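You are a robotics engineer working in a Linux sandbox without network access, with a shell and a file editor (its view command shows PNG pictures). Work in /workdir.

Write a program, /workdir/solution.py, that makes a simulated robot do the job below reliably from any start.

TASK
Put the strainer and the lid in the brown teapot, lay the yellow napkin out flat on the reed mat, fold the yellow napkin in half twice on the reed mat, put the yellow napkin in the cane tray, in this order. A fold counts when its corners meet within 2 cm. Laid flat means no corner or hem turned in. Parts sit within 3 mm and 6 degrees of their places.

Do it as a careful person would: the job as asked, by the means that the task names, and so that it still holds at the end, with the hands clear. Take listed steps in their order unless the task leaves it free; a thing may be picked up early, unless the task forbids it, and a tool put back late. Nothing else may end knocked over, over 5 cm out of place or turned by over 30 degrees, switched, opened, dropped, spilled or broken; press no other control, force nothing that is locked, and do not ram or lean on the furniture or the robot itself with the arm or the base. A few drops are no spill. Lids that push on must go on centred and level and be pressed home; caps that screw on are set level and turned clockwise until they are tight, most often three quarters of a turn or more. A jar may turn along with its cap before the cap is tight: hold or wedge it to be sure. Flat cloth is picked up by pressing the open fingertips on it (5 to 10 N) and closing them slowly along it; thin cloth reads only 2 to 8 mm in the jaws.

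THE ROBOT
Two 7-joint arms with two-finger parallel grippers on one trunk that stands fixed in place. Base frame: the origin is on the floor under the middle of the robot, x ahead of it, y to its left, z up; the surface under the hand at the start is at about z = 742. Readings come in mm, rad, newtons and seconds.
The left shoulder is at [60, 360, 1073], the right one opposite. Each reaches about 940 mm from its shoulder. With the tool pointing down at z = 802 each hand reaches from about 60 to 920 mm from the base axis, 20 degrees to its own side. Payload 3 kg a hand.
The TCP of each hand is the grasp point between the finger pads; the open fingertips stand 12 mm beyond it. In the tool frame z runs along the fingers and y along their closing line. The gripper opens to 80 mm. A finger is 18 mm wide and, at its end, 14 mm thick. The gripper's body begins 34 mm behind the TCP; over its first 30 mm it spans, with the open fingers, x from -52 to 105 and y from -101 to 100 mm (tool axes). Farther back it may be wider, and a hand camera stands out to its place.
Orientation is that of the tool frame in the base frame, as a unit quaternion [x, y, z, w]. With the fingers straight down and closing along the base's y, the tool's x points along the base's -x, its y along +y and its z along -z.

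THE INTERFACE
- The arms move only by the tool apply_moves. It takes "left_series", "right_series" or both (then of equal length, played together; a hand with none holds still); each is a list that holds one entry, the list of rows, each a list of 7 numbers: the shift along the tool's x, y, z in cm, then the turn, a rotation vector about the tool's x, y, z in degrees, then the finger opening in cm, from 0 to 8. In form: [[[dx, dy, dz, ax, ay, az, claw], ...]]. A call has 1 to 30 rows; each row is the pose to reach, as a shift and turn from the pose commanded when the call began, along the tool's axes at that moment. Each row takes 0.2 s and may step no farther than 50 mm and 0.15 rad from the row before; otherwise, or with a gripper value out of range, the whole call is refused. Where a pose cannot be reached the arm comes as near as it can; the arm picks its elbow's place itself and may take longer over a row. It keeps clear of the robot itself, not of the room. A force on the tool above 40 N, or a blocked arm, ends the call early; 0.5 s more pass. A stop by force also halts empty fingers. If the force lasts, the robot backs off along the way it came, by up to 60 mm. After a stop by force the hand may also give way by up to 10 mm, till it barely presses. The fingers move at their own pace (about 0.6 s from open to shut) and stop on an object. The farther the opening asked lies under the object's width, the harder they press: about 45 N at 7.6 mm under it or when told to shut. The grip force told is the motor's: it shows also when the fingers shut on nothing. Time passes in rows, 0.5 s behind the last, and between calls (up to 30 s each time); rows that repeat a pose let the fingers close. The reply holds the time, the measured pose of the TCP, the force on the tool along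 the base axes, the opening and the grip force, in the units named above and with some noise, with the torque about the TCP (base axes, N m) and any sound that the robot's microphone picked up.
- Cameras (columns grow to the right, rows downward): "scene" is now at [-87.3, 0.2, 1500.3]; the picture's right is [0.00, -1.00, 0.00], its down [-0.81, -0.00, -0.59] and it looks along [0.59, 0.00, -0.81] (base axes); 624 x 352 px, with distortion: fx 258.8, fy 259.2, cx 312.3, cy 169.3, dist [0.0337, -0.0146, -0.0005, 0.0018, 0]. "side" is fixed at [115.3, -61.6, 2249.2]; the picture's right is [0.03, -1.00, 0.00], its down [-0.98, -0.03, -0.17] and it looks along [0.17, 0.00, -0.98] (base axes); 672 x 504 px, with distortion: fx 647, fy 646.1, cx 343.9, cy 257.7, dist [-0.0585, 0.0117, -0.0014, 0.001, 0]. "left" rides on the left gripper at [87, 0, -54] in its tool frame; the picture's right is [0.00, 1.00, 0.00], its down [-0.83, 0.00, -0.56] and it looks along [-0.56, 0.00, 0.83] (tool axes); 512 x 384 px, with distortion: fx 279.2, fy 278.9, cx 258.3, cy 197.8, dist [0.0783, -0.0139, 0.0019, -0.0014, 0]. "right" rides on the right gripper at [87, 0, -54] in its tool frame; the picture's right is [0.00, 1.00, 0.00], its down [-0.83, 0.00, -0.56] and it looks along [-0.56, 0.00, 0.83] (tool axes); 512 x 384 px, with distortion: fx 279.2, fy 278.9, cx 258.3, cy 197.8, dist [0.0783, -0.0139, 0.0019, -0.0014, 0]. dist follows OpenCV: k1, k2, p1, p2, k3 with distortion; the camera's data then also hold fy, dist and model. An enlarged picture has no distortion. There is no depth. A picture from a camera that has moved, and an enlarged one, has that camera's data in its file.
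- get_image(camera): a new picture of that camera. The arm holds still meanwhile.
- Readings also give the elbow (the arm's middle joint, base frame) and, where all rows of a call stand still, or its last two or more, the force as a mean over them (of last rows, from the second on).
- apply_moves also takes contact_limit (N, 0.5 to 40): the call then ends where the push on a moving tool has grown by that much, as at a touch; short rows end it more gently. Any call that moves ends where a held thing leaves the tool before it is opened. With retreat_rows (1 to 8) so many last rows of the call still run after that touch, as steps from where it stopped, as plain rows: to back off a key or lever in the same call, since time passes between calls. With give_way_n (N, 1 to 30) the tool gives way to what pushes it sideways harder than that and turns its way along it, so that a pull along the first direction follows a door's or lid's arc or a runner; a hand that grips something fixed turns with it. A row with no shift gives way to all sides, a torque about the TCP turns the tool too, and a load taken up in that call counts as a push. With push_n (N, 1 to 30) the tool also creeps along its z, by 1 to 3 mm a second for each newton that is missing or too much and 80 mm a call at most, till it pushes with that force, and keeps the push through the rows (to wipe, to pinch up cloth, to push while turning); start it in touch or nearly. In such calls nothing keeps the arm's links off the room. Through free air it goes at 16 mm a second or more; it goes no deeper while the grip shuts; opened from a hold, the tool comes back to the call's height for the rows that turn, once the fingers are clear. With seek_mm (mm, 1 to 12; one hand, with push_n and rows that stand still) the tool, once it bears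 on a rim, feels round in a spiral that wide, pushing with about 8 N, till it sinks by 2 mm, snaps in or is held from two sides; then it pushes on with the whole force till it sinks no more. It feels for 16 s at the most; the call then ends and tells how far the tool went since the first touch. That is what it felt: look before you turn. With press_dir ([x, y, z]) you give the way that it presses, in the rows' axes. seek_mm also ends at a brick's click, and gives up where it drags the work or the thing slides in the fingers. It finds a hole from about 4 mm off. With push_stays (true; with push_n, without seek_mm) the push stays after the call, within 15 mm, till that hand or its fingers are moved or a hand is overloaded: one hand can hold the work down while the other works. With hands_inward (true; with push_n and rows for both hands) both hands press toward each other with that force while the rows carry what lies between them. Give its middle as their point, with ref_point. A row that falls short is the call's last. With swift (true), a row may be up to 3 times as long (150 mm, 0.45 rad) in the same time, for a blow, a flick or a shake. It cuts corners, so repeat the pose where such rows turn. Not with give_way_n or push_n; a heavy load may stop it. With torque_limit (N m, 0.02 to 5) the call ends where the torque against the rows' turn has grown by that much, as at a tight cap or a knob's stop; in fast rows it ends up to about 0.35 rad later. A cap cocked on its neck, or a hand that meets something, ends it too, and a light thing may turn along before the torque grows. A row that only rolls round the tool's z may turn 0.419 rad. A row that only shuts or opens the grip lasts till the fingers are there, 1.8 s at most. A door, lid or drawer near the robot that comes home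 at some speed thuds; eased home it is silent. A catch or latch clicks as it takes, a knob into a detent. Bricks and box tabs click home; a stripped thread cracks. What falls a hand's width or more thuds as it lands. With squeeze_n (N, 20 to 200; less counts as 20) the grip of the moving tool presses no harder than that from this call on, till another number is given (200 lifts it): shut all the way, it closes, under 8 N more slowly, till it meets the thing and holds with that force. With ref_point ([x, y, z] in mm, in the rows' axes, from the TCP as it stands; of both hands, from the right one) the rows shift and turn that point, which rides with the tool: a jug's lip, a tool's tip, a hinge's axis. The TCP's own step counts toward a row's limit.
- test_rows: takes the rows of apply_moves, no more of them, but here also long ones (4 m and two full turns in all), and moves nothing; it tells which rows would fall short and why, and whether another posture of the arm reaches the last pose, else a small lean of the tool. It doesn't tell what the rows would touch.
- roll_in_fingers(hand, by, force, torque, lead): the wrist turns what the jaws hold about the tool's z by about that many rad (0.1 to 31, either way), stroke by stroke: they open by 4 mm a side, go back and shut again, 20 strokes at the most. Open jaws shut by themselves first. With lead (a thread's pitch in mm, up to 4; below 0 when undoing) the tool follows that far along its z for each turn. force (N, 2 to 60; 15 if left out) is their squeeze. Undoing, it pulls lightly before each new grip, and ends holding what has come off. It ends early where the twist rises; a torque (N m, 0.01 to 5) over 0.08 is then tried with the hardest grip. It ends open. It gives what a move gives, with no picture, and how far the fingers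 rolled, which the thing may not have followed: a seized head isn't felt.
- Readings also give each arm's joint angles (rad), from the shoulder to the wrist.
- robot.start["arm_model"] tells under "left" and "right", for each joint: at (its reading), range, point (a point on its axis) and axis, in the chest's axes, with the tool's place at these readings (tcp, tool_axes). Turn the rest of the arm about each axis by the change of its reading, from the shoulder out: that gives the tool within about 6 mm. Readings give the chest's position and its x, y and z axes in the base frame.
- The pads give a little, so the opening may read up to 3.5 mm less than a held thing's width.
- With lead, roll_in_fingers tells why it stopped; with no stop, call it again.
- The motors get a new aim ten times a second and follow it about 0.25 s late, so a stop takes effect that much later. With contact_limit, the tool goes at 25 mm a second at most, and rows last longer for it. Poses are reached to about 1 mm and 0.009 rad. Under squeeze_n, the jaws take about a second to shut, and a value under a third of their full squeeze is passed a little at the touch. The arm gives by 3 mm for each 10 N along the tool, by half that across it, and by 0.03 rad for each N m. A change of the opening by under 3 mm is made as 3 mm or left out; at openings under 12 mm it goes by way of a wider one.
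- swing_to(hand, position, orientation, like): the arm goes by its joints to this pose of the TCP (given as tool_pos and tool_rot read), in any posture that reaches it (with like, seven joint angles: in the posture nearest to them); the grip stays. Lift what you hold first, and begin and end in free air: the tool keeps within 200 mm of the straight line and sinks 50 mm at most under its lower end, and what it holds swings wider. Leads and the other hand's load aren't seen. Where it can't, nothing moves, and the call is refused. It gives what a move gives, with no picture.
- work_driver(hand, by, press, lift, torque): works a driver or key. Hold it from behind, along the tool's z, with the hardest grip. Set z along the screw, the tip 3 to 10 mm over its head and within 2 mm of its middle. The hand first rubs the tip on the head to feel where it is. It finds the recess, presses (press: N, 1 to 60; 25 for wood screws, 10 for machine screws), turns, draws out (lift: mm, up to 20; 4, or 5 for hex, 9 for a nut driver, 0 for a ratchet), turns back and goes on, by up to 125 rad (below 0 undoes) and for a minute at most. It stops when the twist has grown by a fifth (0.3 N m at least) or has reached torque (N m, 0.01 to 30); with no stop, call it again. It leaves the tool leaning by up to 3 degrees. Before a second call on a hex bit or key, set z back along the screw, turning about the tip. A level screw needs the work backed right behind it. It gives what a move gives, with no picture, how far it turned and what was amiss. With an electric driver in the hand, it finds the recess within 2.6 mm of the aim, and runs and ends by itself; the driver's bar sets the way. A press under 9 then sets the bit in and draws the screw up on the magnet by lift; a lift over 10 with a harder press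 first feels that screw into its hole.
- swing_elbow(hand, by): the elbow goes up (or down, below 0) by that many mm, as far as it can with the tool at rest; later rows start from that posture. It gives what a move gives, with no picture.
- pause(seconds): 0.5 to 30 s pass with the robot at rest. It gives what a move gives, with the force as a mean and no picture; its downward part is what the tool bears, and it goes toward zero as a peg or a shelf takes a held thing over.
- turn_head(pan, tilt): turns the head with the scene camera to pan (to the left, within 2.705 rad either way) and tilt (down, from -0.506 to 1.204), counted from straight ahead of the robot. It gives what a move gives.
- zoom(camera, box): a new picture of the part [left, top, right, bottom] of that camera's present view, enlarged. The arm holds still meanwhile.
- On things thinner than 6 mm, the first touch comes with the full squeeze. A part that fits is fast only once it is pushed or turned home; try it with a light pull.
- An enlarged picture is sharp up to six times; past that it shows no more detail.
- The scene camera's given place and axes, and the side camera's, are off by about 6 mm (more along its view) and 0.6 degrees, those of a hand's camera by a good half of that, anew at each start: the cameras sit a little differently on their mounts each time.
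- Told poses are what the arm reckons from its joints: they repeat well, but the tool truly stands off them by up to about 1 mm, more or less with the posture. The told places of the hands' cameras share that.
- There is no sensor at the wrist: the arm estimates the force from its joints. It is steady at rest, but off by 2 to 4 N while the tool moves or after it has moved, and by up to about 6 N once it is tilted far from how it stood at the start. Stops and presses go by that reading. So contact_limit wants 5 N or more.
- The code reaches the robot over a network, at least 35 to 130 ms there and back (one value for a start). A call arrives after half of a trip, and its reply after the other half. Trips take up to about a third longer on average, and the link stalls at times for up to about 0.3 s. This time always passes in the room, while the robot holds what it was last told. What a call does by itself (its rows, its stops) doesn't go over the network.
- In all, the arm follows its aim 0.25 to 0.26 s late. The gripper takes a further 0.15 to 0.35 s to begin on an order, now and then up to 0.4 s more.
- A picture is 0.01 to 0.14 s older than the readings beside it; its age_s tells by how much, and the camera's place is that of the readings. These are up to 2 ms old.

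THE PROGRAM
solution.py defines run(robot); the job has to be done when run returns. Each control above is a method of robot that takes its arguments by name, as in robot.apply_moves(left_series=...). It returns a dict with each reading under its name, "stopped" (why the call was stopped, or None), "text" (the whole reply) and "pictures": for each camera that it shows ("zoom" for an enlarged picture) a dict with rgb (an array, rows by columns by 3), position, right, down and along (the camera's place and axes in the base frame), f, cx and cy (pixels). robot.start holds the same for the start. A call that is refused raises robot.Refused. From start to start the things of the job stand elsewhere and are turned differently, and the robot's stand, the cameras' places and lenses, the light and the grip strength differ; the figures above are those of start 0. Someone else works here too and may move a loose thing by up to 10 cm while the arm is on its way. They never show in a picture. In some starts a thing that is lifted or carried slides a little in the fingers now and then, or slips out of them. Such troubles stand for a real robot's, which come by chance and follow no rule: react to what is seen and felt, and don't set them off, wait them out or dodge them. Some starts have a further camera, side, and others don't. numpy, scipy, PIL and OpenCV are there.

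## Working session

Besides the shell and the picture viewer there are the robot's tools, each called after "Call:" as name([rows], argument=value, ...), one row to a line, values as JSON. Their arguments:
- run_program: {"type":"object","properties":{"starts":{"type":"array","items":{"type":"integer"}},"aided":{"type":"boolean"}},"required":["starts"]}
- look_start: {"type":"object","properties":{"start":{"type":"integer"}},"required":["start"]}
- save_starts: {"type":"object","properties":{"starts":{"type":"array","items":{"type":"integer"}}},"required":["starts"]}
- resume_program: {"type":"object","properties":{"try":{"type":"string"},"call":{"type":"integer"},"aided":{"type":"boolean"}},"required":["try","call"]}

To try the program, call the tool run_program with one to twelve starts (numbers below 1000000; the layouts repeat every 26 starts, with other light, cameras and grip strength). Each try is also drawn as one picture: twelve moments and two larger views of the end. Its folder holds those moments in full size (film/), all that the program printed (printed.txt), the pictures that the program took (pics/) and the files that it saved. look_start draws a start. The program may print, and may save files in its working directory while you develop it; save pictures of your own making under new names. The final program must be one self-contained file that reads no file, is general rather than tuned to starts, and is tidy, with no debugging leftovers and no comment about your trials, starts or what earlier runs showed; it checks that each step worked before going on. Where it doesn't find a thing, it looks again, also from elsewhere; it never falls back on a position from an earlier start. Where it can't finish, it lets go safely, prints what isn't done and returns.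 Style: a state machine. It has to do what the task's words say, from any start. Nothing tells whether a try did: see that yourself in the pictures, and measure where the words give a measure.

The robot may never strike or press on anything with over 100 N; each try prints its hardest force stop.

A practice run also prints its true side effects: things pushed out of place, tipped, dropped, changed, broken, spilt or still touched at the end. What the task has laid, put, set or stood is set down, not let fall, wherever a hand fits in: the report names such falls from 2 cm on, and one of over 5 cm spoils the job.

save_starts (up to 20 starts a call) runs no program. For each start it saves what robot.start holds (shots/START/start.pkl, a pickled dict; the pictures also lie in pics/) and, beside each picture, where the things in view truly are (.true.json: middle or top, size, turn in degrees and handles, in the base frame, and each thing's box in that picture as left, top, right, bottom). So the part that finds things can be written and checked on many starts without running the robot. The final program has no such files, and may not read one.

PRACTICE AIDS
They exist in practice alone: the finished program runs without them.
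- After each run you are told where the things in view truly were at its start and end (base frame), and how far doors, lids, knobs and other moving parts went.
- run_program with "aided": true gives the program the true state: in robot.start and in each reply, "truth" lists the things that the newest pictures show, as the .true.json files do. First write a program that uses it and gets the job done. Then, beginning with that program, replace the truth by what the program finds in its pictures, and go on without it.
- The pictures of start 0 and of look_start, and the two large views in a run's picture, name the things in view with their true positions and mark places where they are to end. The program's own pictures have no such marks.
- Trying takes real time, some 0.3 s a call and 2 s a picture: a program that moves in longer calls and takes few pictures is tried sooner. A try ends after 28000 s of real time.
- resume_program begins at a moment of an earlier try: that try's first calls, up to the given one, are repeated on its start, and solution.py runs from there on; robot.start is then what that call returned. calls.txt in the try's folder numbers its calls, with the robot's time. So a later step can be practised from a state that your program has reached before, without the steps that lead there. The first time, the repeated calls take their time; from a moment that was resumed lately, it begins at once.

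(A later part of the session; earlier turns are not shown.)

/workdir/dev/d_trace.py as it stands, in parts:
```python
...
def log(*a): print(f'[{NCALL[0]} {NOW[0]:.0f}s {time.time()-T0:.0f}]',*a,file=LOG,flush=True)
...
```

```bash
cd /workdir; cat dev/d_trace.py dev/x_again.py; ls tools; cat tools/sub.py tools/common.py tools/seq.py tools/stages.py tools/f2.py tools/layers.py tools/spread.py tools/naps.py; ls | head -50; ls -d tries/* 2>/dev/null | tail -15
```

```text
# ======== development only
import os, time, pickle, re, json, traceback
np.set_printoptions(precision=1, suppress=True, linewidth=200)
T0=time.time(); LOG=open('log.txt','a'); START=int((re.findall(r'start(\d+)',os.getcwd()) or [0])[-1])
TRUTH={}; NCALL=[0]; NOW=[0.]; STATE=['']; JOB=[None]; HOOK={}
def log(*a): print(f'[{NCALL[0]} {NOW[0]:.0f}s {time.time()-T0:.0f}]',*a,file=LOG,flush=True)
def note_truth(r):
    for t in r.get('truth',[]): TRUTH[t['name']]=t
def cloth():
    n=TRUTH.get('yellow napkin')
    if not n: return ''
    C=np.array(n['own_corners']); D=np.linalg.norm(C[:,None]-C,axis=-1)
    return f"open {n['lies_open']} near {np.sort(D,1)[:,1].max():.0f} all {D.max():.0f} {C.astype(int).tolist()}"
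def parts(): return [(k[-6:],TRUTH[k]['centre'],TRUTH[k]['tilt']) for k in ('teapot strainer','brown teapot lid','brown teapot') if k in TRUTH]
def hands(): 
    a=JOB[0].arms; return ' '.join(f"{h[0].upper()}{a.pose(h)[0]} F{a.force(h)} o{a.opening(h)} g{a.grip(h)}" for h in HANDS)
class Spy:
    def __init__(s,robot): s.r=robot; s.start=robot.start; s.Refused=robot.Refused; note_truth(robot.start)
    def __getattr__(s,name):
        def f(**a):
            NCALL[0]+=1
            try: r=getattr(s.r,name)(**a)
            except s.Refused as e: log('   REFUSED',name,str(e)[:200]); raise
            note_truth(r); NOW[0]=r.get('t',NOW[0])
            if name=='apply_moves' and HOOK.get('text'): log(r['text'][:1500])
            if name=='swing_to': log('   SWING',a['hand'],'like' in a)
            if r.get('stopped'): log('   STOP',r['stopped'][:90],[r.get(h+'_opening') for h in HANDS])
            if name in('apply_moves','test_rows') and ('short' in r['text'] or 'sound' in r['text']): log('   TEXT' if name!='test_rows' else '   TEST',[l[:170] for l in r['text'].split('\n') if 'short' in l or 'sound' in l])
            if name=='apply_moves' and ('push_n' in a or 'contact_limit' in a): log('   moved',{k:v for k,v in a.items() if k in('push_n','contact_limit')},*[f"{h[0].upper()}{np.array(r[h+'_tool_pos'])} F{np.array(r[h+'_ft_force'])} o{r[h+'_opening']}" for h in HANDS if h+'_series' in a])
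            return r
        return f
def wrap_method(cls,name,after):
    old=getattr(cls,name)
    def new(self,*a,**k):
        r=old(self,*a,**k); after(self,r,*a,**k); return r
    new.__name__=name; setattr(cls,name,new)
def _moved(s,r,ways,*a,**k):
    off={h:(round(dist(s.pose(h)[0],s.aim[h][0]),1),round(float(Rotation.from_matrix(s.aim[h][1].T@s.pose(h)[1]).magnitude()),3)) for h in ways}
    if not r or any(a>3.5 and s.pose(h)[0][2]>775 or b>.03 for h,(a,b) in off.items()): log('   move',r,off)
wrap_method(Arms,'move',_moved)
def keep(tag,view,**more):
    t=JOB[0].table
    pickle.dump(dict(view={**view.__dict__,'rgb':view.rgb.astype(np.float16)},truth=dict(TRUTH),state=STATE[0],mat=t.mat,tray=t.tray,tray_yaw=t.tray_yaw,pot=t.pot,**more),open(f'v{NCALL[0]:04d}_{STATE[0]}_{tag}.pkl','wb'))
LAST=[None]
def _seen(s,r,cam,*a): LAST[0]=(r,cam); (STATE[0] in('survey','find_part','pick_part','seat_part','check_seat','fold_once','fold_again','stow') and keep(cam,r))
wrap_method(Eyes,'view',_seen); wrap_method(Eyes,'close_up',_seen)
def quadlog(o):
    if o.area<7e4: return ''
    q=np.array([f.point for f in o.flaws()[::2]]); return 'L'+str(np.r_[np.linalg.norm(np.roll(q,-1,0)-q,axis=1),dist(q[0],q[2]),dist(q[1],q[3])].round().astype(int))
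def _napkin(s,o):
    keep('napkin',LAST[0][0],hand=LAST[0][1],c=o.middle,did=HOOK.get('did',''),held=s.held,creases=list(s.creases)); b=o.box()
    log('NAPKIN after',HOOK.get('did',''),'area',round(o.area/841),'box',np.linalg.norm(b[1:],axis=1),'flaws',np.array([f.size for f in o.flaws()]) if o.area>7e4 else '',cloth(),quadlog(o))
wrap_method(ClothWork,'see_napkin',_napkin)
def _closer(s,o):
    if STATE[0] in('check_fold','check_stowed'):
        h=LAST[0][1]; keep('close',s.eyes.close_up(h,at(o.middle,MAT_Z),175 if len(s.creases)==1 else 115),hand=h,c=o.middle,did=HOOK.get('did',''),creases=list(s.creases))
wrap_method(ClothWork,'see_napkin',_closer)
wrap_method(ClothWork,'pinch',lambda s,r,g: log('   pinch',r,[(x.spot,round(x.yaw),x.tilt,int(x.out.any())) for x in g.values()],[s.arms.opening(h) for h in g]))
wrap_method(ClothWork,'press',lambda s,r,g: log('   press',[(round(float(r[h]-s.touch(g[h])[2]),1),float(s.arms.force(h)[2])) for h in g]))
wrap_method(ClothWork,'slide',lambda s,r,*a,**k: log('   slide',r,*a))
wrap_method(ClothWork,'lift',lambda s,r,w,**k: log('   lift',r,[(s.arms.opening(h),s.arms.grip(h)) for h in w],cloth() if STATE[0][:4] in('fold','stow') else ''))
def C4(): return np.array(TRUTH['yellow napkin']['own_corners'],float)
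def stage(tag): log('   STAGE',tag,json.dumps(dict(C=C4().tolist(),L=JOB[0].arms.pose('left')[0].tolist(),R=JOB[0].arms.pose('right')[0].tolist(),o=[JOB[0].arms.opening(h) for h in HANDS])))
def zkeep(j,tag,w=120):
    for h in HANDS:
        r=j.arms.call('zoom',camera=h,box=[256-w,max(384-int(w*1.5),0),256+w,384]); keep(tag+'_'+h,View(r['pictures']['zoom'],j.eyes.gains[h]).remounted(j.eyes.errors[h]),pose=j.arms.pose(h))
_scoop=EdgeWork.scoop
def _scoop2(s,ways):
    F=[s.arms.force(h) for h in ways]; Z=[round(float(s.arms.pose(h)[0][2]-ways[h][0].position[2]),1) for h in ways]; r=_scoop(s,ways); log('   SCOOP',len(s.creases),r,*F,Z,'->',*[s.arms.force(h) for h in ways],dict(s.setbacks)); return r
EdgeWork.scoop=_scoop2
def _over(s,stops):
    stage('grip')
    r=s.arms.move(s.joined(stops),rest=1); stage('arc7'); return r
if HOOK.get('split',True): FoldStates.carry_over=_over
def _letgo(s,edge,hands):
    stage('down')
    for k,stops in enumerate(s.laying_stops(edge)): s.arms.move(s.joined(stops,hands),lead=True); k or stage('open')
EdgeWork.lay_edge=_letgo
wrap_method(EdgeWork,'layer_left',lambda s,r,e,h: log('   left',h,r,s.arms.opening(h),json.dumps([np.round(e.pair.middle+SIDE[h]*e.pair.span/2*along(e.pair.angle),1).tolist(),np.round(e.outward,3).tolist()])))
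_fold=FoldStates.fold
def _fold2(s,quad): log('   QUAD',json.dumps(np.round(quad,1).tolist())); stage('start'); return _fold(s,quad)
FoldStates.fold=_fold2
wrap_method(FoldStates,'stow',lambda s,r: stage('stowed'))
wrap_method(EdgeWork,'take_edge',lambda s,r,*a: len(s.creases)==2 and stage('scooped'))
wrap_method(FoldStates,'fold',lambda s,r,*a: (stage('done'),log('   fold',r.__name__,s.napkin_at,s.creases)))
wrap_method(TeapotStates,'see_part',lambda s,r,*a,**k: log('   see',r,parts()[int(s.part is LID):][:1]))
wrap_method(Table,'pot_in',lambda s,r,*a: log('   pot',r,parts()))
wrap_method(Table,'find_mat',lambda s,r: log('   mat',s.mat,TRUTH.get('reed mat',{}).get('top'),s.eyes.errors['left'],s.eyes.errors['right']))
wrap_method(Table,'find_tray',lambda s,r: log('   tray',s.tray,s.tray_yaw,TRUTH.get('cane tray',{}).get('centre')))
wrap_method(Outline,'gap',lambda s,r,*a: log('   gap',round(r,1),np.linalg.norm(s.box()[1:],axis=1)))
MEMO=('chance','tries','steps_done','spot','foot','hand','clutter','napkin_at','held','stalls','widest','misses','setbacks','quad','cures','creases')
def memo(j): return dict(job={k:getattr(j,k) for k in MEMO},lid=j.part is LID,table={k:getattr(j.table,k) for k in('mat','tray','pot','tray_yaw')},eyes=dict(errors=j.eyes.errors,gains=j.eyes.gains,mount=j.eyes.mount,lens={h:v.__dict__ for h,v in j.eyes.lens.items()}),start={k:j.arms.robot.start[k] for k in('arm_model','chest position','pictures')},claw=j.arms.claw,aim=j.arms.aim,truth=dict(TRUTH))
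def drive(j,state,limit):
    JOB[0]=j; prev=''
    try:
        while state and NOW[0]<limit and state.__name__!=HOOK.get('until'):
            STATE[0]=n=state.__name__
            if n in('spread','check_fold','find_part','check_stowed'): pickle.dump(memo(j),open(f'memo{NCALL[0]:04d}_{n}.pkl','wb'))
            if n in('drag','lay','comb','iron','tauten','turn_round','fold_once','fold_again','turn_strip','draw_near','stow','start_over') or n=='centre' and prev!='comb': HOOK['did']=n+(str(j.worst) if n in('comb','iron') else '')
            log('STATE',n,*(parts() if n in('check_seat','part_slipped') or n=='spread' and 'did' not in HOOK else []))
            state=state(); prev=n
            if state is None and HOOK.get('again'): log('DONE',cloth()); j.tries.clear(); state=j.start_over
    except Stuck as e: log('STUCK',e); print('Stuck',e)
    except Exception: log('CRASH',traceback.format_exc()); print(traceback.format_exc())
    j.withdraw(); log('END',j.steps_done,cloth()); print('steps',j.steps_done,'t',NOW[0])
def revive(robot,path):
    m=pickle.load(open(path,'rb')); r=robot.pause(seconds=0.5); robot.start={**r,**m['start']}; TRUTH.update(m['truth']); j=Job(robot)
    for k,v in m['job'].items(): setattr(j,k,v)
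    for k,v in m['table'].items(): setattr(j.table,k,v)
    j.part=LID if m['lid'] else STRAINER; j.eyes.errors=m['eyes']['errors']; j.eyes.gains=m['eyes']['gains']; j.eyes.mount=m['eyes']['mount'];  JOB[0]=j; return j
def run(robot):
    j=Job(Spy(robot)); drive(j,j.survey,LIMIT)
HOOK['again']=True
b.sh
big.py
closes.py
common.py
corn2.py
corners.py
cz.py
drawn.py
ex.py
f2.py
f3.py
fake.py
flaws.py
flawstat.py
folds.py
hand.py
layers.py
lifts.py
mk.sh
mont.py
naps.py
ov2.py
overview.py
plans.py
preflat.py
probe.py
quaderr.py
reach.py
rows.py
seq.py
smoke.py
snaps.py
spread.py
stages.py
strip.py
sub.py
tagged.py
trials.py
def sub(p,*pairs):
    p=f'/workdir/dev/{p}.py'; s=open(p).read()
    for a,b in pairs:
        assert s.count(a)==1,(p,a,s.count(a)); s=s.replace(a,b)
    open(p,'w').write(s)
def between(p,a,b,new):
    f=f'/workdir/dev/{p}.py'; s=open(f).read(); i=s.index(a); j=s.index(b,i) if b else len(s); open(f,'w').write(s[:i]+new+s[j:])
import sys, glob, pickle, numpy as np, cv2, re
def load(*parts):
    ns={}; exec(compile(''.join(open(f'/workdir/dev/{p}.py').read() for p in parts),'parts','exec'),ns); return ns
def mkview(ns,d):
    v=ns['View'].__new__(ns['View']); v.__dict__.update(d); v.rgb=v.rgb.astype(np.float32); return v
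def sheet(ims,cols,out='/tmp/m.png',w=None):
    if w: ims=[cv2.resize(i,(w,int(w*i.shape[0]/i.shape[1])),interpolation=cv2.INTER_AREA) for i in ims]
    H=max(i.shape[0] for i in ims); W=max(i.shape[1] for i in ims); o=[]
    for i in ims:
        if i.ndim==2: i=np.dstack([i]*3)
        c=np.zeros((H,W,3),np.uint8); c[:i.shape[0],:i.shape[1]]=i; o.append(c)
    while len(o)%cols: o.append(o[0]*0)
    cv2.imwrite(out,np.vstack([np.hstack(o[k:k+cols]) for k in range(0,len(o),cols)]))
np.set_printoptions(precision=2, suppress=True, linewidth=200)
def allns(): return load('p_head','p_core','p_shapes','p_outline','p_eyes','p_teapot','p_cloth','p_fold','p_job')
def C(T,n): t=T[n]; return np.array(t.get('centre') or t['top'],float)
def bgr(rgb): return np.clip(rgb[:,:,::-1],0,255).astype(np.uint8).copy()
def label(im,t,y=14): cv2.putText(im,t,(2,y),0,.45,(0,0,0),3); cv2.putText(im,t,(2,y),0,.45,(255,255,255),1); return im
def ld(ns,f): d=pickle.load(open(f,'rb')); d['v']=mkview(ns,d['view']); return d
import sys,glob,re
for f in sorted(glob.glob(f'/workdir/runs/{sys.argv[1]}*/log.txt')):
    out=[]
    for l in open(f):
        m=re.search(r'\[(\d+) (\d+)s.*NAPKIN after (\S*) area (\d+).*flaws (\[.*?\])? open (\S+) near (\d+) all (\d+)',l)
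        if m:
            d=m[3]; x=f"{d}:{m[6][1:] if m[6][0]=='0' else m[6]}"
            if m[5]: x+='/'+str(int(max(map(float,m[5][1:-1].split()))))
            if d[:4] in('fold','stow'): x+=f"({m[7] if d=='fold_once' else m[8]})@{m[2]}"
            if not out or out[-1].split('@')[0]!=x.split('@')[0]: out.append(x)
        elif 'STUCK' in l or 'CRASH' in l: out.append(l.strip()[:70])
        elif 'pinch False' in l: out.append('MISS')
        elif 'slide False' in l: out.append('noslide')
        elif 'part_slipped' in l: out.append('slip')
        elif ' DONE ' in l: out.append('DONE')
        elif 'STOP' in l and 'as much as' not in l and 'held thing' not in l: out.append('STOP')
        elif ' END ' in l: out.append('END'+l.split('END')[1][:2]+' t='+l.split()[1])
    print(f.split('/')[-2][4:],' '.join(out)); print()
import sys,glob,re,json,numpy as np
np.set_printoptions(precision=0,suppress=True,linewidth=220)
def folds(f):
    cur=None; var=''
    for l in open(f):
        if 'VARIANT' in l: var=l.split('VARIANT')[1].strip()
        if 'STATE fold_' in l: cur=dict(kind=l.split()[-1],var=var,st={})
        elif cur is not None and ' QUAD ' in l: cur['Q']=np.array(json.loads(l.split('QUAD')[1]))
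        elif cur is not None and ' STAGE ' in l:
            m=re.search(r'STAGE (\S+) (.*)',l); cur['st'][m[1]]={k:np.array(v) for k,v in json.loads(m[2]).items()}
            if m[1]=='done':
                if 'grip' in cur['st']: yield cur
                cur=None
def i(v): return '('+','.join(f'{x:.0f}' for x in v)+')'
if __name__=='__main__':
  for kind in('fold_once','fold_again'):
    print(kind)
    for f in sorted(glob.glob(f'/workdir/runs/{sys.argv[1]}*/log.txt')):
        for c in folds(f):
            if c['kind']!=kind: continue
            Q=c['Q']; d=(Q[1:3].mean(0)-Q[[0,3]].mean(0)); d/=np.linalg.norm(d); s=np.array([-d[1],d[0]]); M=np.array([[*d,0],[*s,0],[0,0,1]])
            S=c['st']; C0=S['start']['C']; last=[k for k in S if k.startswith('arc')][-1]
            out=[f.split('start')[1].split('/')[0].rjust(3),'V'+c['var'],'o',str(S['grip']['o'].tolist())]
            if kind=='fold_once':
                idx=[np.linalg.norm(C0[:,:2]-q,axis=1).argmin() for q in Q]
                out+=['len',i([np.linalg.norm(C0[idx[a]]-C0[idx[b]]) for a,b in((0,1),(3,2),(0,3),(1,2))])]
                for a,b,h in((0,1,'R'),(3,2,'L')):
                    a,b=idx[a],idx[b]
                    out+=['|',h,'tip',i(M@(S['grip']['C'][a]-S['grip'][h])),'drag',i((M@(S[last]['C'][b]-C0[b]))[:2]),'sw',i((M@(S['done']['C'][b]-S[last]['C'][b]))[:2]),'err',i(M@(S['done']['C'][a]-S['done']['C'][b]))]
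            else:
                o=np.argsort(C0[:,:2]@d); src,dst=o[:2],o[2:]; h='R' if (C0[src,:2].mean(0)-Q.mean(0))@s<0 else 'L'
                out+=[h,'pre',i(M@(C0[src[0]]-C0[src[1]])),i(M@(C0[dst[0]]-C0[dst[1]])),'tips',*[i(M@(S['grip']['C'][a]-S['grip'][h])) for a in src],'drag',*[i((M@(S[last]['C'][b]-C0[b]))[:2]) for b in dst],'end',*[i(M@(S['done']['C'][a]-S['done']['C'][dst].mean(0))) for a in (*src,dst[0])]]
            print(*out)
import sys,glob,re,json,numpy as np
def i(v): return '('+','.join(f'{x:3.0f}' for x in v)+')'
rows=[]
for run in sys.argv[1].split(','):
  for f in sorted(glob.glob(f'/workdir/runs/{run}*/log.txt')):
    st={}; kind=None
    for l in open(f):
        if 'STATE fold_' in l: kind=l.split()[-1]; st={} if kind=='fold_again' else st
        if ' QUAD ' in l: Q=np.array(json.loads(l.split('QUAD')[1]))
        if ' STAGE ' in l:
            m=re.search(r'STAGE (\S+) (.*)',l); S={k:np.array(v) for k,v in json.loads(m[2]).items()}
            if kind=='fold_once':
                if m[1]=='start': near=np.argsort(S['C'][:,0])[:2]
                continue
            st[m[1]]=S
            if m[1]!='done' or 'open' not in st or 'grip' not in st: continue
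            d=Q[1:3].mean(0)-Q[[0,3]].mean(0); L=np.linalg.norm(d); d/=L; C0=st['start']['C']; o=np.argsort(C0[:,:2]@d); src,dst=o[:2],o[2:]
            s=np.array([-d[1],d[0]]); sg=np.sign(s@(C0[:,:2].mean(0)-Q.mean(0))); s*=sg; h='L' if sg>0 else 'R'
            order=[*sorted(dst,key=lambda k:k in near),*sorted(src,key=lambda k:k not in near)]
            qn,qf=(Q[3],Q[2]) if sg>0 else (Q[0],Q[1])
            out=[f.split('runs/')[1][:3]+'_'+f.split('start')[1].split('/')[0],h,'o',i(st['grip']['o']),'L',i([L]),'qn',i((C0[order[2:],:2]-qn)@d),'qf',i((C0[order[:2],:2]-qf)@d)]
            for k in('arc7','open','done'):
                C=st[k]['C'][order]; R=C-C[0]
                out+=['|',k,'base',i([(C[0]-C0[order[0]])[:2]@d]),'v',i(R[1:,:2]@d)]
                if k=='arc7': out+=['tip',i((C[2:,:2]-st[k][h][:2])@d),'z',i(C[2:,2]-st[k][h][2])]
            print(*out)
import sys,glob,re,json,numpy as np
def i(v): return '('+','.join(f'{x:.0f}' for x in v)+')'
for run in sys.argv[1].split(','):
  for f in sorted(glob.glob(f'/workdir/runs/{run}*/log.txt')):
    st={}; kind=None
    for l in open(f):
        if 'STATE fold_' in l: kind=l.split()[-1]; st={} if kind=='fold_again' else st
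        if ' QUAD ' in l: Q=np.array(json.loads(l.split('QUAD')[1]))
        if ' STAGE ' in l:
            m=re.search(r'STAGE (\S+) (.*)',l); S={k:np.array(v) for k,v in json.loads(m[2]).items()}
            if kind=='fold_once':
                if m[1]=='start': near=np.argsort(S['C'][:,0])[:2]
                continue
            st[m[1]]=S
            if m[1]!='stowed' or 'open' not in st: continue
            d=Q[1:3].mean(0)-Q[[0,3]].mean(0); d/=np.linalg.norm(d); C0=st['start']['C']; o=np.argsort(C0[:,:2]@d); src,dst=o[:2],o[2:]
            s=np.array([-d[1],d[0]]); s*=np.sign(s@(C0[:,:2].mean(0)-Q.mean(0)))
            order=[*sorted(dst,key=lambda k:k in near),*sorted(src,key=lambda k:k not in near)]
            out=[f.split('start')[1].split('/')[0]]
            for k in('done','scooped','stowed'):
                C=st[k]['C'][order]; dd,ss=d,s
                if k=='stowed': dd=np.array([0,1.]); ss=np.array([np.sign(C[:,0].mean()-S['R'][0]),0])
                R=C-C[0]; out+=['|',k[:4],'v',i(R[1:,:2]@dd),'u',i(R[1:,:2]@ss),'z',i(R[1:,2])] if k!='arc7' else ['z',i(C[2:,2]-st[k]['R'][2])]
            print(*out,'base moved',i([(st['scooped']['C'][order[0]]-st['done']['C'][order[0]])[:2]@d]),'jaw',st['scooped']['o'][1],S['o'][1],'head',round(np.degrees(np.arctan2(d[1],d[0]))))
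import sys; sys.path.insert(0,'/workdir/tools')
from common import *
ns=allns(); globals().update({k:ns[k] for k in('unit','dist','across','crossing','Table')})
ims=[]; rows=[]
for run in sys.argv[1].split(','):
  for r in sorted(glob.glob(f'/workdir/runs/{run}')):
    for f in sorted(glob.glob(r+'/v*check_*napkin.pkl')):
        d=ld(ns,f)
        if d['did'] not in sys.argv[2].split(','): continue
        Cn=np.array(d['truth']['yellow napkin']['own_corners'],float)
        t=Table(None,None); t.mat,t.tray,t.tray_yaw=d['mat'],d['tray'],d['tray_yaw']
        o=t.napkin_in(d['v'],d['c'],280); m,s,l=o.box()
        if np.linalg.norm(l)>200: continue
        ref=np.median(Cn[:,:2],0); a,b=(unit(x)*np.sign(x@(m-ref)) for x in(s,l))
        corner=m-(a*np.linalg.norm(s)+b*np.linalg.norm(l))/2
        (h1,p1),(h2,p2)=o.top_hem(corner,a,b),o.top_hem(corner,b,a)
        raw=crossing(h1,h2); top=o.plan.lifted(raw,9)
        tips=[o.edge[np.argmin(o.edge@w)] for w in(a+.4*b,b+.4*a)]
        P=np.array([top,*tips]); est=np.linalg.norm(P[:,None]-P,axis=-1).max()
        D2=np.linalg.norm(Cn[:,None,:2]-Cn[:,:2],axis=-1).max(); D3=np.linalg.norm(Cn[:,None]-Cn,axis=-1).max()
        name=r.split('/')[-1][:3]+'_'+r.split('start')[-1]+' '+d['did'][-5:]
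        print(name,f'plain {p1:.3f} {p2:.3f} est {est:.0f} true2 {D2:.0f} true3 {D3:.0f} top-nearest {np.linalg.norm(Cn[:,:2]-top,axis=1).min():.0f} box',np.linalg.norm([s,l],axis=1).round())
        p=ns['Plan'](d['v'],d['c'],115,t.floor(d['c'])+1,230/240); im=bgr(p.rgb*1.)
        px=lambda q:tuple(map(int,p.pixels(q).round()))
        for h in(h1,h2): cv2.line(im,px(h[0]),px(h[0]+130*h[1]),(255,0,0),1)
        for c in Cn: cv2.circle(im,px(c),2,(0,0,255),-1)
        for q in tips: cv2.circle(im,px(q),3,(0,160,0),1)
        im=np.ascontiguousarray(im[::-1,::-1]); label(im,name); label(im,f'{min(p1,p2):.3f} e{est:.0f} t{D2:.0f}/{D3:.0f}',232); ims.append(im)
sheet(ims[:40],8)
import sys,json; sys.path.insert(0,'/workdir/tools')
from common import *
ns=allns(); globals().update(ns)
def draw(f,w=330,half=215):
    d=ld(ns,f); T=d['truth']['yellow napkin']; pl=Plan(d['v'],d['c'],half,743,2*half/w); im=bgr(pl.rgb)
    for k,p in enumerate(T['own_corners']): cv2.circle(im,tuple(pl.pixels(p).astype(int).tolist()),3,(0,0,255) if p[2]<748 else (255,0,255),1)
    im=im[::-1,::-1].copy(); return label(im,f"{f.split('start')[1].split('_')[0]} {d['did']} {T['lies_open']}")
if __name__=='__main__':
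    ims=[]
    for a in sys.argv[1:]:
        run,_,sl=a.partition(':'); fs=sorted(glob.glob(f'/workdir/runs/{run}/v*napkin.pkl'))
        ims+=[draw(f) for f in (eval(f'fs[{sl}]') if sl else fs)]
    sheet(ims,6)
__pycache__
dev
dev_bak_0800
dev_bak_0940
dev_bak_1015
dev_old
pics
runs
shots
solution.py
start0
tools
```

```bash
cd /workdir; cp -r dev dev_bak_1100; cat tools/flawstat.py | head -40; python3 tools/flawstat.py 07,08 2>&1 | tail -60; for r in 060 065 070 075 080 081 082; do for f in runs/$r*/log.txt; do tail -1 $f | cut -c1-40; done | head -3; echo $r $(ls -d runs/$r* | wc -l); done
```

```text
import sys; sys.path.insert(0,'/workdir/tools')
from common import *
ns=allns(); rows=[]
for run in sys.argv[1].split(','):
  for f in sorted(glob.glob(f'/workdir/runs/{run}_*/v*spread_napkin.pkl')):
    d=ld(ns,f); n=d['truth']['yellow napkin']
    if n['lies_open']<.88: continue
    Cn=np.array(n['own_corners'],float)
    plan=ns['Plan'](d['v'],d['c'],280,743,1.); o=ns['Outline'](plan,np.zeros(plan.seen.shape,bool))
    F=o.flaws()
    for k,fl in enumerate(F):
        c=Cn[np.linalg.norm(Cn[:,:2]-fl.point,axis=1).argmin()]
        rows.append((f,k,fl.size,np.linalg.norm(c[:2]-fl.point),c[2]-742,n['lies_open'],fl.point,fl.outward,c))
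pickle.dump(rows,open('/tmp/flaws.pkl','wb'))
R=np.array([r[2:5] for r in rows if r[1]%2==0]); print(len(R))
for a,b in zip([-12,-6,-4,-2,-1,0,1,2,3,4,6,9],[-6,-4,-2,-1,0,1,2,3,4,6,9,60]):
    m=(R[:,0]>=a)&(R[:,0]<b); print(a,b,m.sum(),np.sort(R[m,1]).round().astype(int)[-25:])
H=np.array([r[2] for r in rows if r[1]%2]); print(np.histogram(H,[-20,-8,-6,-4,-2,0,2,4,6,9,15,60]))
0
Traceback (most recent call last):
  File "/workdir/tools/flawstat.py", line 17, in <module>
    m=(R[:,0]>=a)&(R[:,0]<b); print(a,b,m.sum(),np.sort(R[m,1]).round().astype(int)[-25:])
       ~^^^^^
IndexError: too many indices for array: array is 1-dimensional, but 2 were indexed
[18 326s 255] OWN away [1 2 8] [0 0 4] [
060 1
[17 323s 106] OWN away [7 3 5] [0 0 1] [
065 1
[19 325s 93] OWN away [1 2 8] [0 0 4] [-
070 1
[19 330s 146] OWN away [11  5  5] [0 0 4
075 1
[345 752s 2016] END 5 open 0.24 near 19 
[403 871s 2593] END 2 open 0.39 near 124
[170 356s 950] END 5 open 0.24 near 18 a
080 12
[285 631s 1755] END 2 open 0.85 near 261
[298 644s 2045] END 2 open 0.52 near 111
[286 645s 2043] END 2 open 0.51 near 198
081 12
[295 644s 1821] END 2 open 0.45 near 36 
[324 652s 2174] END 2 open 0.46 near 152
[319 645s 2047] END 2 open 0.96 near 285
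082 12
```

```bash
cd /workdir; python3 tools/seq.py 082; python3 tools/seq.py 081; python3 tools/seq.py 080
```

```text
start208 :.21 drag:.32 lay:.44 lay:.47 lay:.7 MISS lay:.73 lay:.87/41 tauten:.89/37 comb0:.94/4 iron4:.96/6 iron4:.96/4 iron7:.94/0 tauten:.97/1 iron5:.97/1 fold_once:.5(13)@416 turn_strip:.5 fold_again:.26(13)@468 stow:.26(25)@510 start_over:.45 lay:.46 lay:.48 lay:.46 END 2 t=644s

start209 :.27 MISS drag:.3 drag:.35 lay:.56 lay:.94/11 comb7:.97/-6 tauten:.99/-6 fold_once:.5(12)@263 turn_strip:.5 fold_again:.28(27)@316 start_over:.23 drag:.23 drag:.28 drag:.36 lay:.31 lay:.33 lay:.37 drag:.39 drag:.36 lay:.55 END 2 t=652s

start210 :.23 drag:.3 lay:.56 lay:.78 lay:.75 MISS lay:.73 lay:.77 drag:.39 lay:.68 lay:.9/19 comb0:.96/-1 tauten:.98/-2 fold_once:.49(6)@419 turn_strip:.5 fold_again:.27(16)@467 stow:.25(19)@500 DONE start_over:.47 lay:.54 lay:.9/11 noslide turn_round:.91/5 noslide turn_round:.91/6 comb6:.94/0 tauten:.98/2 iron0:.96/6 END 2 t=645s

start212 :.27 drag:.38 lay:.44 lay:.81/49 STOP tauten:.83/36 tauten:.86/19 lay:.93/7 iron5:.91/3 iron6:.92/-3 tauten:.97/-2 fold_once:.49(13)@348 turn_strip:.5 fold_again:.49(287)@391 fold_again:.26(17)@428 stow:.24(16)@462 DONE start_over:.44 lay:.73 lay:.82/13 tauten:.89/29 comb2:.94/10 iron2:.87/8 tauten:.93/6 comb2:.94/-1 END 2 t=645s

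start213 :.21 drag:.27 lay:.45 lay:.78 lay:.86/24 tauten:.87/20 tauten:.87/21 lay:.95/19 comb0:.97/-1 tauten:1.0/-2 fold_once:.97/-2(287)@346 fold_once:.49(12)@379 turn_strip:.5 fold_again:.26(10)@429 stow:.25(11)@473 DONE start_over:.47 lay:.48 lay:.51 lay:.46 lay:.41 END 2 t=660s

start214 :.25 MISS drag:.27 drag:.33 lay:.26 drag:.31 lay:.31 lay:.45 lay:.61 STOP MISS lay:.61 lay:.62 lay:.73 lay:.82/9 tauten:.85/38 noslide turn_round:.86/7 tauten:.92/5 iron7:.92/5 comb7:.95/5 iron7:.95/4 comb7:.95/5 lay:.79 lay:.84/21 tauten:.91/26 comb4:.93/11 iron4:.93/9 comb6:.94/9 lay:.93/23 comb4:.95/5 iron4:.95/4 END 2 t=651s

start216 :.21 drag:.31 lay:.6 MISS lay:.59 lay:.65 MISS drag:.65 lay:.88/20 comb6:.96/-2 fold_once:.49(4)@328 turn_strip:.5 fold_again:.27(18)@386 stow:.25(18)@423 DONE start_over:.47 lay:.53 lay:.46 lay:.72 lay:.91/24 noslide turn_round:.92/21 comb6:.94/22 iron6:.94/27 comb6:.95/22 iron6:.88/27 END 2 t=654s

start218 :.29 drag:.39 drag:.33 lay:.48 lay:.97/0 iron3:.97/-3 fold_once:.49(12)@268 turn_strip:.49 fold_again:.27(19)@319 stow:.25(21)@353 DONE start_over:.21 drag:.23 lay:.35 lay:.37 lay:.4 MISS lay:.37 MISS lay:.39 lay:.42 drag:.29 lay:.3 lay:.28 END 2 t=665s

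start221 :.21 drag:.28 drag:.43 lay:.72 lay:.85/12 tauten:.88/8 lay:.95/5 iron7:.93/9 STOP iron7:.93/8 STOP iron7:.93/8 comb7:.95/0 fold_once:.5(11)@385 turn_strip:.49 MISS start_over:.5 MISS lay:.48 MISS lay:.48 MISS lay:.48 drag:.41 MISS lay:.41 lay:.9/32 comb6:.89/25 centre:.92/31 centre:.93/30 centre:.95/31 END 2 t=644s

start224 slip :.24 drag:.42 lay:.4 lay:.67 lay:.95/3 iron5:.94/-1 tauten:.97/0 fold_once:.49(10)@293 turn_strip:.5 fold_again:.5(291)@355 fold_again:.27(20)@398 stow:.26(21)@432 start_over:.4 lay:.37 lay:.46 lay:.77 lay:.89/15 comb2:.92/11 comb0:.94/1 iron7:.95/1 tauten:.96/2 END 3 t=668s

start227 slip :.27 drag:.46 lay:.74 lay:.92/10 tauten:.92/11 tauten:.93/11 comb3:.96/0 tauten:.99/0 fold_once:.51(17)@299 turn_strip:.51 fold_again:.28(27)@350 start_over:.28 drag:.32 drag:.51 lay:.55 lay:.85/14 tauten:.85/3 tauten:.86/5 lay:.92/2 iron0:.93/9 iron0:.93/10 comb0:.94/2 iron3:.89/4 tauten:.92/3 comb3:.93/4 END 2 t=644s

start228 :.26 drag:.4 lay:.85/40 tauten:.88/39 comb2:.92/33 iron2:.9/44 comb2:.92/35 iron2:.89/45 lay:.94/32 STOP noslide turn_round:.8 lay:.98/5 comb0:.98/5 iron0:.97/8 comb0:.99/2 lay:.99/-5 STOP fold_once:.98/-4(291)@473 fold_once:.5(5)@506 turn_strip:.51 STOP STOP fold_again:.26(86)@548 start_over:.33 lay:.49 lay:.82/23 tauten:.82/23 END 2 t=649s

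start177 :.26 MISS drag:.26 drag:.36 STOP lay:.5 lay:.56 lay:.58 lay:.57 lay:.87/30 comb4:.91/18 comb0:.92/12 comb2:.92/12 iron4:.95/8 iron2:.92/2 iron2:.9/10 tauten:.98/0 fold_once:.51(18)@498 turn_strip:.51 STOP fold_again:.5(286)@534 start_over:.41 lay:.81/13 tauten:.83/6 comb0:.86/8 END 2 t=631s

start178 :.21 drag:.38 lay:.42 lay:.75 lay:.93/-4 tauten:.97/-6 centre:.97/-5 fold_once:.52(21)@309 start_over:.31 lay:.85/13 tauten:.85/13 lay:.92/6 comb4:.94/7 iron4:.95/-2 tauten:.99/-2 fold_once:.5(12)@455 turn_strip:.51 fold_again:.26(179)@547 start_over:.24 drag:.28 lay:.43 END 2 t=644s

start179 :.22 drag:.3 lay:.45 lay:.79 lay:.9/26 tauten:.92/23 comb0:.95/-2 tauten:.97/-3 fold_once:.5(16)@337 turn_strip:.51 fold_again:.29(36)@430 stow:.26(25)@465 DONE STOP MISS start_over:.26 drag:.26 drag:.43 lay:.47 lay:.5 lay:.51 END 2 t=645s

start180 :.22 drag:.38 MISS lay:.38 drag:.36 MISS lay:.36 lay:.42 lay:.47 lay:.97/-1 tauten:.98/-3 fold_once:.51(19)@356 turn_strip:.52 fold_again:.28(40)@453 start_over:.4 lay:.9/21 tauten:.9/21 comb4:.95/7 iron4:.91/1 iron2:.92/1 tauten:.95/-2 fold_once:.49(8)@603 turn_strip:.5 END 3 t=629s

start181 :.25 drag:.32 lay:.49 lay:.93/4 iron4:.93/4 noslide turn_round:.92/2 comb6:.95/0 fold_once:.49(15)@313 noslide turn_strip:.5 fold_again:.28(30)@413 stow:.26(35)@448 DONE MISS start_over:.26 drag:.23 MISS drag:.24 lay:.22 lay:.27 drag:.35 END 2 t=640s

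start182 :.21 drag:.28 drag:.41 lay:.38 lay:.37 lay:.39 lay:.41 drag:.46 lay:.89/36 comb2:.93/3 iron7:.93/2 iron4:.94/3 comb7:.94/4 iron7:.94/3 comb7:.94/3 MISS lay:.91/21 comb6:.94/5 iron7:.94/5 comb7:.95/3 comb6:.95/4 iron6:.94/4 iron7:.92/-1 tauten:.96/0 fold_once:.49(20)@574 start_over:.42 lay:.6 END 2 t=627s

start183 slip :.27 drag:.49 lay:.64 lay:.92/26 comb4:.95/4 iron0:.95/0 fold_once:.5(12)@292 turn_strip:.5 STOP fold_again:.5(286)@326 fold_again:.5(289)@362 fold_again:.5(294)@396 fold_again:.5(295)@427 STOP fold_again:.49(290)@476 fold_again:.5(293)@507 fold_again:.49(290)@540 start_over:.28 lay:.47 lay:.81/8 END 2 t=629s

start184 :.23 drag:.43 MISS lay:.43 lay:.39 lay:.4 drag:.32 lay:.41 lay:.4 lay:.42 lay:.44 lay:.46 lay:.47 drag:.43 lay:.48 drag:.27 lay:.36 lay:.49 END 2 t=627s

start185 slip slip :.23 drag:.38 lay:.71 lay:.73 lay:.93/8 comb0:.96/7 comb2:.95/3 comb2:.96/5 comb2:.96/4 lay:.96/8 comb2:.97/4 iron2:.97/4 comb2:.97/4 lay:.96/-2 tauten:.97/-1 fold_once:.49(10)@568 turn_strip:.5 END 3 t=661s

start186 :.27 drag:.37 lay:.74 lay:.95/3 iron7:.95/4 comb7:.96/3 iron7:.92/-2 tauten:.93/0 tauten:.97/0 fold_once:.5(9)@350 turn_strip:.5 STOP fold_again:.5(290)@376 STOP fold_again:.49(284)@404 STOP fold_again:.24(54)@431 start_over:.43 lay:.45 lay:.46 drag:.4 lay:.39 END 2 t=633s

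start187 :.21 drag:.42 MISS lay:.42 lay:.68 lay:.95/2 iron4:.95/1 iron0:.96/-2 tauten:1.0/-2 fold_once:.54(24)@303 start_over:.41 lay:.91/16 comb4:.95/13 comb0:.96/11 iron0:.97/1 comb4:.97/2 iron4:.98/-1 fold_once:.52(22)@471 turn_strip:.52 fold_again:.28(32)@565 start_over:.5 lay:.51 END 2 t=637s

start188 :.25 drag:.33 lay:.45 lay:.87/8 comb0:.89/11 tauten:.88/8 tauten:.89/5 MISS lay:.87/10 tauten:.88/8 tauten:.91/19 comb0:.95/4 iron2:.96/3 iron3:.93/0 tauten:.97/-1 fold_once:.52(24)@415 turn_strip:.53 fold_again:.3(208)@512 start_over:.42 lay:.92/3 iron7:.92/0 iron5:.94/-1 tauten:.98/0 END 3 t=640s

start165 :.23 drag:.37 lay:.79 lay:.93/5 iron3:.93/5 comb6:.96/5 comb3:.95/4 iron3:.93/2 iron4:.93/2 comb4:.94/1 tauten:.98/0 fold_once:.49(14)@324 turn_strip:.5 fold_again:.26(24)@371 stow:.25(23)@394 stow:.26(38)@428 drag:.27 drag:.29 drag:.41 lay:.61 lay:.91/2 iron4:.92/3 iron5:.91/0 tauten:.94/-1 fold_once:.48(14)@640 turn_strip:.49 fold_again:.49(291)@683 fold_again:.26(18)@716 stow:.24(21)@749 END 5 t=752s

start166 :.29 drag:.3 lay:.44 lay:.55 lay:.86/16 tauten:.86/13 tauten:.86/17 lay:.96/13 comb0:.96/14 iron0:.96/14 comb0:.97/-2 tauten:.95/-2 tauten:1.0/-5 fold_once:.49(17)@378 turn_strip:.51 fold_again:.27(16)@429 drag:.21 drag:.23 drag:.21 drag:.35 STOP MISS lay:.35 lay:.57 lay:.71 STOP MISS lay:.71 MISS lay:.69 lay:.86/19 tauten:.91/5 comb4:.92/6 iron4:.94/0 fold_once:.49(22)@760 turn_strip:.5 fold_again:.27(19)@812 drag:.28 END 2 t=871s

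start167 :.23 drag:.3 lay:.66 lay:.95/5 comb4:.96/5 iron4:.96/0 tauten:.98/0 fold_once:.5(11)@269 turn_strip:.5 fold_again:.27(17)@320 stow:.24(18)@353 END 5 t=356s

start168 :.2 drag:.34 lay:.42 lay:.59 lay:.63 lay:.9/18 comb2:.93/12 comb0:.93/9 iron0:.95/3 iron6:.96/2 iron3:.96/1 tauten:.96/2 fold_once:.5(23)@375 lay:.5 lay:.45 lay:.89/14 comb0:.92/14 comb4:.93/15 iron0:.94/13 iron4:.95/2 iron6:.95/2 iron3:.93/4 iron2:.93/6 iron2:.93/4 iron2:.93/3 comb2:.95/3 comb3:.95/2 tauten:.97/2 draw_near:.94/1 fold_once:.48(12)@674 turn_strip:.49 fold_again:.48(282)@722 fold_again:.49(285)@754 fold_again:.26(27)@789 drag:.24 drag:.37 END 2 t=871s

start169 :.21 drag:.38 lay:.69 lay:.97/-5 tauten:1.0/-5 fold_once:.5(10)@250 turn_strip:.5 fold_again:.27(16)@302 stow:.26(30)@336 drag:.48 lay:.47 lay:.46 lay:.47 drag:.46 lay:.46 lay:.44 lay:.47 lay:.45 drag:.35 lay:.5 drag:.41 lay:.76 lay:.81/8 tauten:.81/8 lay:.82/21 tauten:.82/21 lay:.89/14 noslide turn_round:.91/15 comb0:.93/13 iron0:.93/14 comb0:.93/14 iron0:.93/15 END 2 t=866s

start170 :.22 drag:.45 lay:.71 lay:.9/32 comb4:.95/1 iron1:.94/-1 tauten:.98/-1 fold_once:.49(11)@296 turn_strip:.5 fold_again:.26(20)@347 stow:.24(18)@381 END 5 t=384s

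start171 slip :.23 drag:.29 lay:.47 lay:.87/12 comb0:.94/-1 tauten:.98/-3 fold_once:.5(15)@285 turn_strip:.5 fold_again:.26(21)@332 stow:.25(28)@372 END 5 t=375s

start172 slip :.24 drag:.34 lay:.32 lay:.36 lay:.58 lay:.64 lay:.91/20 comb6:.94/14 comb2:.94/8 comb4:.94/10 iron4:.94/6 iron2:.97/2 iron3:.97/1 fold_once:.49(11)@429 turn_strip:.49 fold_again:.49(291)@459 STOP fold_again:.5(288)@479 STOP fold_again:.49(283)@506 fold_again:.26(23)@550 stow:.25(24)@584 drag:.16 STOP MISS drag:.16 MISS drag:.16 MISS drag:.16 MISS drag:.16 MISS drag:.16 MISS drag:.16 MISS drag:.16 MISS drag:.16 STOP MISS drag:.16 MISS drag:.16 STOP MISS drag:.16 STOP MISS drag:.16 END 2 t=872s

start173 :.21 drag:.44 lay:.56 MISS lay:.54 lay:.79 lay:.86/12 comb4:.94/2 iron5:.93/0 tauten:.97/-3 fold_once:.49(16)@339 turn_strip:.5 fold_again:.26(14)@388 stow:.25(18)@423 END 5 t=426s

start174 :.22 drag:.35 lay:.48 lay:.86/7 tauten:.86/8 tauten:.86/9 lay:.62 lay:.6 MISS lay:.59 lay:.58 drag:.38 lay:.75 lay:.9/29 comb4:.94/3 iron7:.86/6 tauten:.93/7 comb6:.93/5 iron3:.93/4 comb3:.95/2 comb6:.94/4 iron3:.94/4 comb3:.95/2 lay:.92/11 comb7:.94/3 iron1:.94/2 tauten:.97/3 iron0:.95/1 fold_once:.49(21)@688 lay:.53 lay:.54 lay:.9/12 comb2:.91/10 comb0:.93/10 iron2:.93/5 comb4:.93/4 END 2 t=860s

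start175 slip :.27 drag:.38 lay:.46 lay:.93/4 iron7:.93/0 tauten:.98/-2 tauten:.99/-3 fold_once:.98/-3(293)@276 STOP fold_once:.99/-3(294)@293 STOP fold_once:.98/5(288)@313 comb0:.99/3 comb0:.99/2 iron0:.99/1 STOP fold_once:.98/2(288)@391 comb0:.98/1 STOP STOP fold_once:.97/4(282)@430 lay:.95/23 comb2:.97/13 iron2:.97/0 tauten:.98/-1 fold_once:.49(15)@534 turn_strip:.5 fold_again:.27(12)@592 stow:.26(18)@625 END 5 t=628s

start176 :.26 drag:.42 lay:.53 lay:.72 lay:.94/9 comb2:.96/0 fold_once:.5(11)@273 turn_strip:.5 fold_again:.5(292)@323 fold_again:.25(13)@359 stow:.24(13)@389 stow:.24(17)@424 END 5 t=427s
```

```bash
cd /workdir; cat > tools/unf.py <<'E'
import sys,glob,re
for run in sys.argv[1].split(','):
  for f in sorted(glob.glob(f'/workdir/runs/{run}*/log.txt')):
    st='';prev=None;pr='';pend=None
    for l in open(f):
        if 'STATE' in l: st=l.split('STATE')[1].split()[0]
        if '   press' in l: pr=l.split('press')[1].strip()
        if '   pinch' in l and st in('start_over','drag') and prev: pend=(st,prev,pr,l.split(')]')[-1].strip())
        m=re.search(r'NAPKIN after (\S*) area (\d+) box \[(.*?)\].*open (\S+)',l)
        if m:
            b=[float(x) for x in m[3].split()]; cur=(int(m[2]),round(int(m[2])*841/b[0]/b[1],2),m[4])
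            if pend and (pend[0]=='start_over' or pend[1][1]>.84): print(f.split('/')[-2],*pend,'->',cur)
            pend=None; prev=cur
E
python3 tools/unf.py 079,080,081,082
```

```text
080_start165 drag (26, 0.88, '0.26') [(0.8, 8.2)] [2.4] -> (27, 0.86, '0.27')
080_start165 drag (27, 0.86, '0.27') [(1.4, 7.9)] [2.0] -> (30, 0.69, '0.29')
080_start166 drag (27, 0.94, '0.27') [(1.2, 8.4)] [2.4] -> (22, 0.82, '0.21')
080_start166 drag (27, 0.96, '0.27') [(0.9, 10.5)] [2.7] -> (29, 0.76, '0.28')
080_start168 drag (27, 0.94, '0.26') [(0.8, 4.6)] [2.0] -> (24, 0.79, '0.24')
080_start169 drag (26, 0.94, '0.26') [(0.8, 7.1)] [3.0] -> (49, 0.94, '0.48')
080_start169 drag (48, 0.91, '0.47') [(0.1, 5.6)] [2.7] -> (48, 0.88, '0.46')
080_start172 drag (26, 0.94, '0.25') [(0.4, 8.6)] [2.2] -> (16, 0.65, '0.16')
080_start174 drag (60, 0.86, '0.58') [(0.2, 9.3)] [2.2] -> (38, 0.65, '0.38')
081_start177 start_over (52, 0.95, '0.5') [(0.4, 7.1)] [1.7] -> (42, 0.69, '0.41')
081_start178 start_over (53, 0.94, '0.52') [(0.5, 3.9)] [1.8] -> (31, 0.65, '0.31')
081_start178 start_over (26, 0.94, '0.26') [(1.0, 8.3)] [2.7] -> (24, 0.68, '0.24')
081_start179 start_over (26, 0.92, '0.26') [(-1.1, 1.6)] [0.0] -> (26, 0.93, '0.26')
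081_start179 drag (26, 0.93, '0.26') [(1.4, 9.3)] [2.2] -> (26, 0.87, '0.26')
081_start179 drag (26, 0.87, '0.26') [(1.4, 7.9)] [3.2] -> (44, 0.86, '0.43')
081_start180 start_over (28, 0.91, '0.28') [(1.1, 4.2)] [1.8] -> (41, 0.73, '0.4')
081_start181 start_over (27, 0.91, '0.26') [(-1.1, 0.3)] [0.0] -> (27, 0.92, '0.26')
081_start181 drag (27, 0.92, '0.26') [(1.3, 6.6)] [1.9] -> (24, 0.75, '0.23')
081_start182 start_over (50, 0.92, '0.49') [(0.3, 8.4)] [8.7] -> (44, 0.77, '0.42')
081_start183 start_over (50, 0.93, '0.49') [(0.6, 3.6)] [8.4] -> (29, 0.65, '0.28')
081_start186 start_over (24, 0.96, '0.24') [(1.7, 2.0)] [3.2] -> (43, 0.92, '0.43')
081_start186 drag (47, 0.9, '0.46') [(0.7, 4.2)] [2.2] -> (40, 0.82, '0.4')
081_start187 start_over (56, 0.96, '0.54') [(0.4, 5.5)] [2.7] -> (42, 0.88, '0.41')
081_start187 start_over (29, 0.97, '0.28') [(1.1, 4.7)] [2.2] -> (50, 0.88, '0.5')
081_start188 start_over (30, 0.93, '0.3') [(-0.5, 6.2)] [1.7] -> (43, 0.82, '0.42')
082_start208 start_over (26, 0.92, '0.26') [(1.6, 10.3)] [2.5] -> (47, 0.92, '0.45')
082_start209 start_over (28, 0.92, '0.28') [(0.9, 5.4)] [7.1] -> (22, 0.91, '0.23')
082_start209 drag (22, 0.91, '0.23') [(0.9, 6.7)] [4.8] -> (22, 0.89, '0.23')
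082_start209 drag (22, 0.89, '0.23') [(1.8, 10.0)] [2.5] -> (29, 0.86, '0.28')
082_start209 drag (29, 0.86, '0.28') [(0.9, 7.2)] [6.7] -> (28, 0.9, '0.28')
082_start209 drag (28, 0.9, '0.28') [(0.7, 8.2)] [2.5] -> (37, 0.76, '0.36')
082_start210 drag (81, 0.86, '0.77') [(0.0, 3.5)] [1.8] -> (40, 0.79, '0.39')
082_start210 start_over (26, 0.94, '0.25') [(1.3, 6.3)] [2.1] -> (48, 0.68, '0.47')
082_start212 start_over (24, 0.91, '0.24') [(1.9, 10.4)] [1.8] -> (44, 0.65, '0.44')
082_start213 start_over (25, 0.94, '0.25') [(1.3, 7.5)] [2.8] -> (48, 0.91, '0.47')
082_start216 start_over (25, 0.89, '0.25') [(1.4, 7.1)] [1.6] -> (48, 0.69, '0.47')
082_start218 start_over (25, 0.87, '0.25') [(1.9, 7.1)] [8.3] -> (21, 0.9, '0.21')
082_start218 drag (21, 0.9, '0.21') [(2.2, 12.7)] [3.2] -> (23, 0.88, '0.23')
082_start218 drag (43, 0.89, '0.42') [(1.1, 5.0)] [2.6] -> (28, 0.73, '0.29')
082_start221 start_over (51, 0.96, '0.49') [(0.8, 3.0)] [0.0] -> (51, 0.96, '0.5')
082_start221 drag (49, 0.92, '0.48') [(1.1, 2.4)] [2.3] -> (42, 0.89, '0.41')
082_start224 start_over (27, 0.92, '0.26') [(2.0, 2.3)] [1.7] -> (40, 0.62, '0.4')
082_start227 start_over (28, 0.94, '0.28') [(1.5, 8.0)] [2.7] -> (28, 0.71, '0.28')
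082_start228 start_over (26, 0.95, '0.26') [(2.2, 2.7)] [1.7] -> (33, 0.67, '0.33')
```

```bash
cd /workdir; python3 tools/spread.py '07[5-9]*,080*,081*,082*' stow | sort -k7 -n
```

```text
082_216 stow plain 0.103 0.102 est 2 true2 7 true3 18 top-nearest 4 box [151. 156.]
080_176 stow plain 0.111 0.111 est 4 true2 9 true3 13 top-nearest 3 box [150. 152.]
081_181 stow plain 0.092 0.098 est 8 true2 34 true3 35 top-nearest 2 box [150. 166.]
082_212 stow plain 0.112 0.117 est 8 true2 14 true3 16 top-nearest 1 box [145. 152.]
080_170 stow plain 0.103 0.101 est 10 true2 12 true3 18 top-nearest 2 box [149. 153.]
080_176 stow plain 0.118 0.109 est 12 true2 15 true3 17 top-nearest 4 box [146. 152.]
080_175 stow plain 0.114 0.116 est 14 true2 16 true3 18 top-nearest 3 box [148. 156.]
081_179 stow plain 0.114 0.105 est 15 true2 22 true3 25 top-nearest 7 box [147. 161.]
082_218 stow plain 0.105 0.108 est 15 true2 11 true3 21 top-nearest 2 box [154. 157.]
080_165 stow plain 0.115 0.116 est 17 true2 19 true3 23 top-nearest 2 box [149. 158.]
080_173 stow plain 0.108 0.113 est 18 true2 17 true3 18 top-nearest 4 box [148. 154.]
082_213 stow plain 0.105 0.113 est 18 true2 11 true3 11 top-nearest 5 box [149. 153.]
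080_165 stow plain 0.116 0.119 est 19 true2 15 true3 21 top-nearest 5 box [146. 155.]
080_171 stow plain 0.096 0.101 est 19 true2 25 true3 28 top-nearest 6 box [150. 153.]
082_210 stow plain 0.116 0.110 est 19 true2 15 true3 19 top-nearest 5 box [150. 153.]
080_167 stow plain 0.102 0.102 est 22 true2 17 true3 18 top-nearest 6 box [151. 156.]
080_169 stow plain 0.104 0.101 est 22 true2 26 true3 30 top-nearest 3 box [151. 154.]
082_224 stow plain 0.124 0.129 est 22 true2 21 true3 21 top-nearest 5 box [157. 157.]
080_172 stow plain 0.114 0.113 est 23 true2 23 true3 24 top-nearest 4 box [149. 157.]
082_208 stow plain 0.110 0.114 est 26 true2 24 true3 25 top-nearest 3 box [149. 159.]
080_165 stow plain 0.099 0.109 est 36 true2 34 true3 38 top-nearest 1 box [158. 158.]
```

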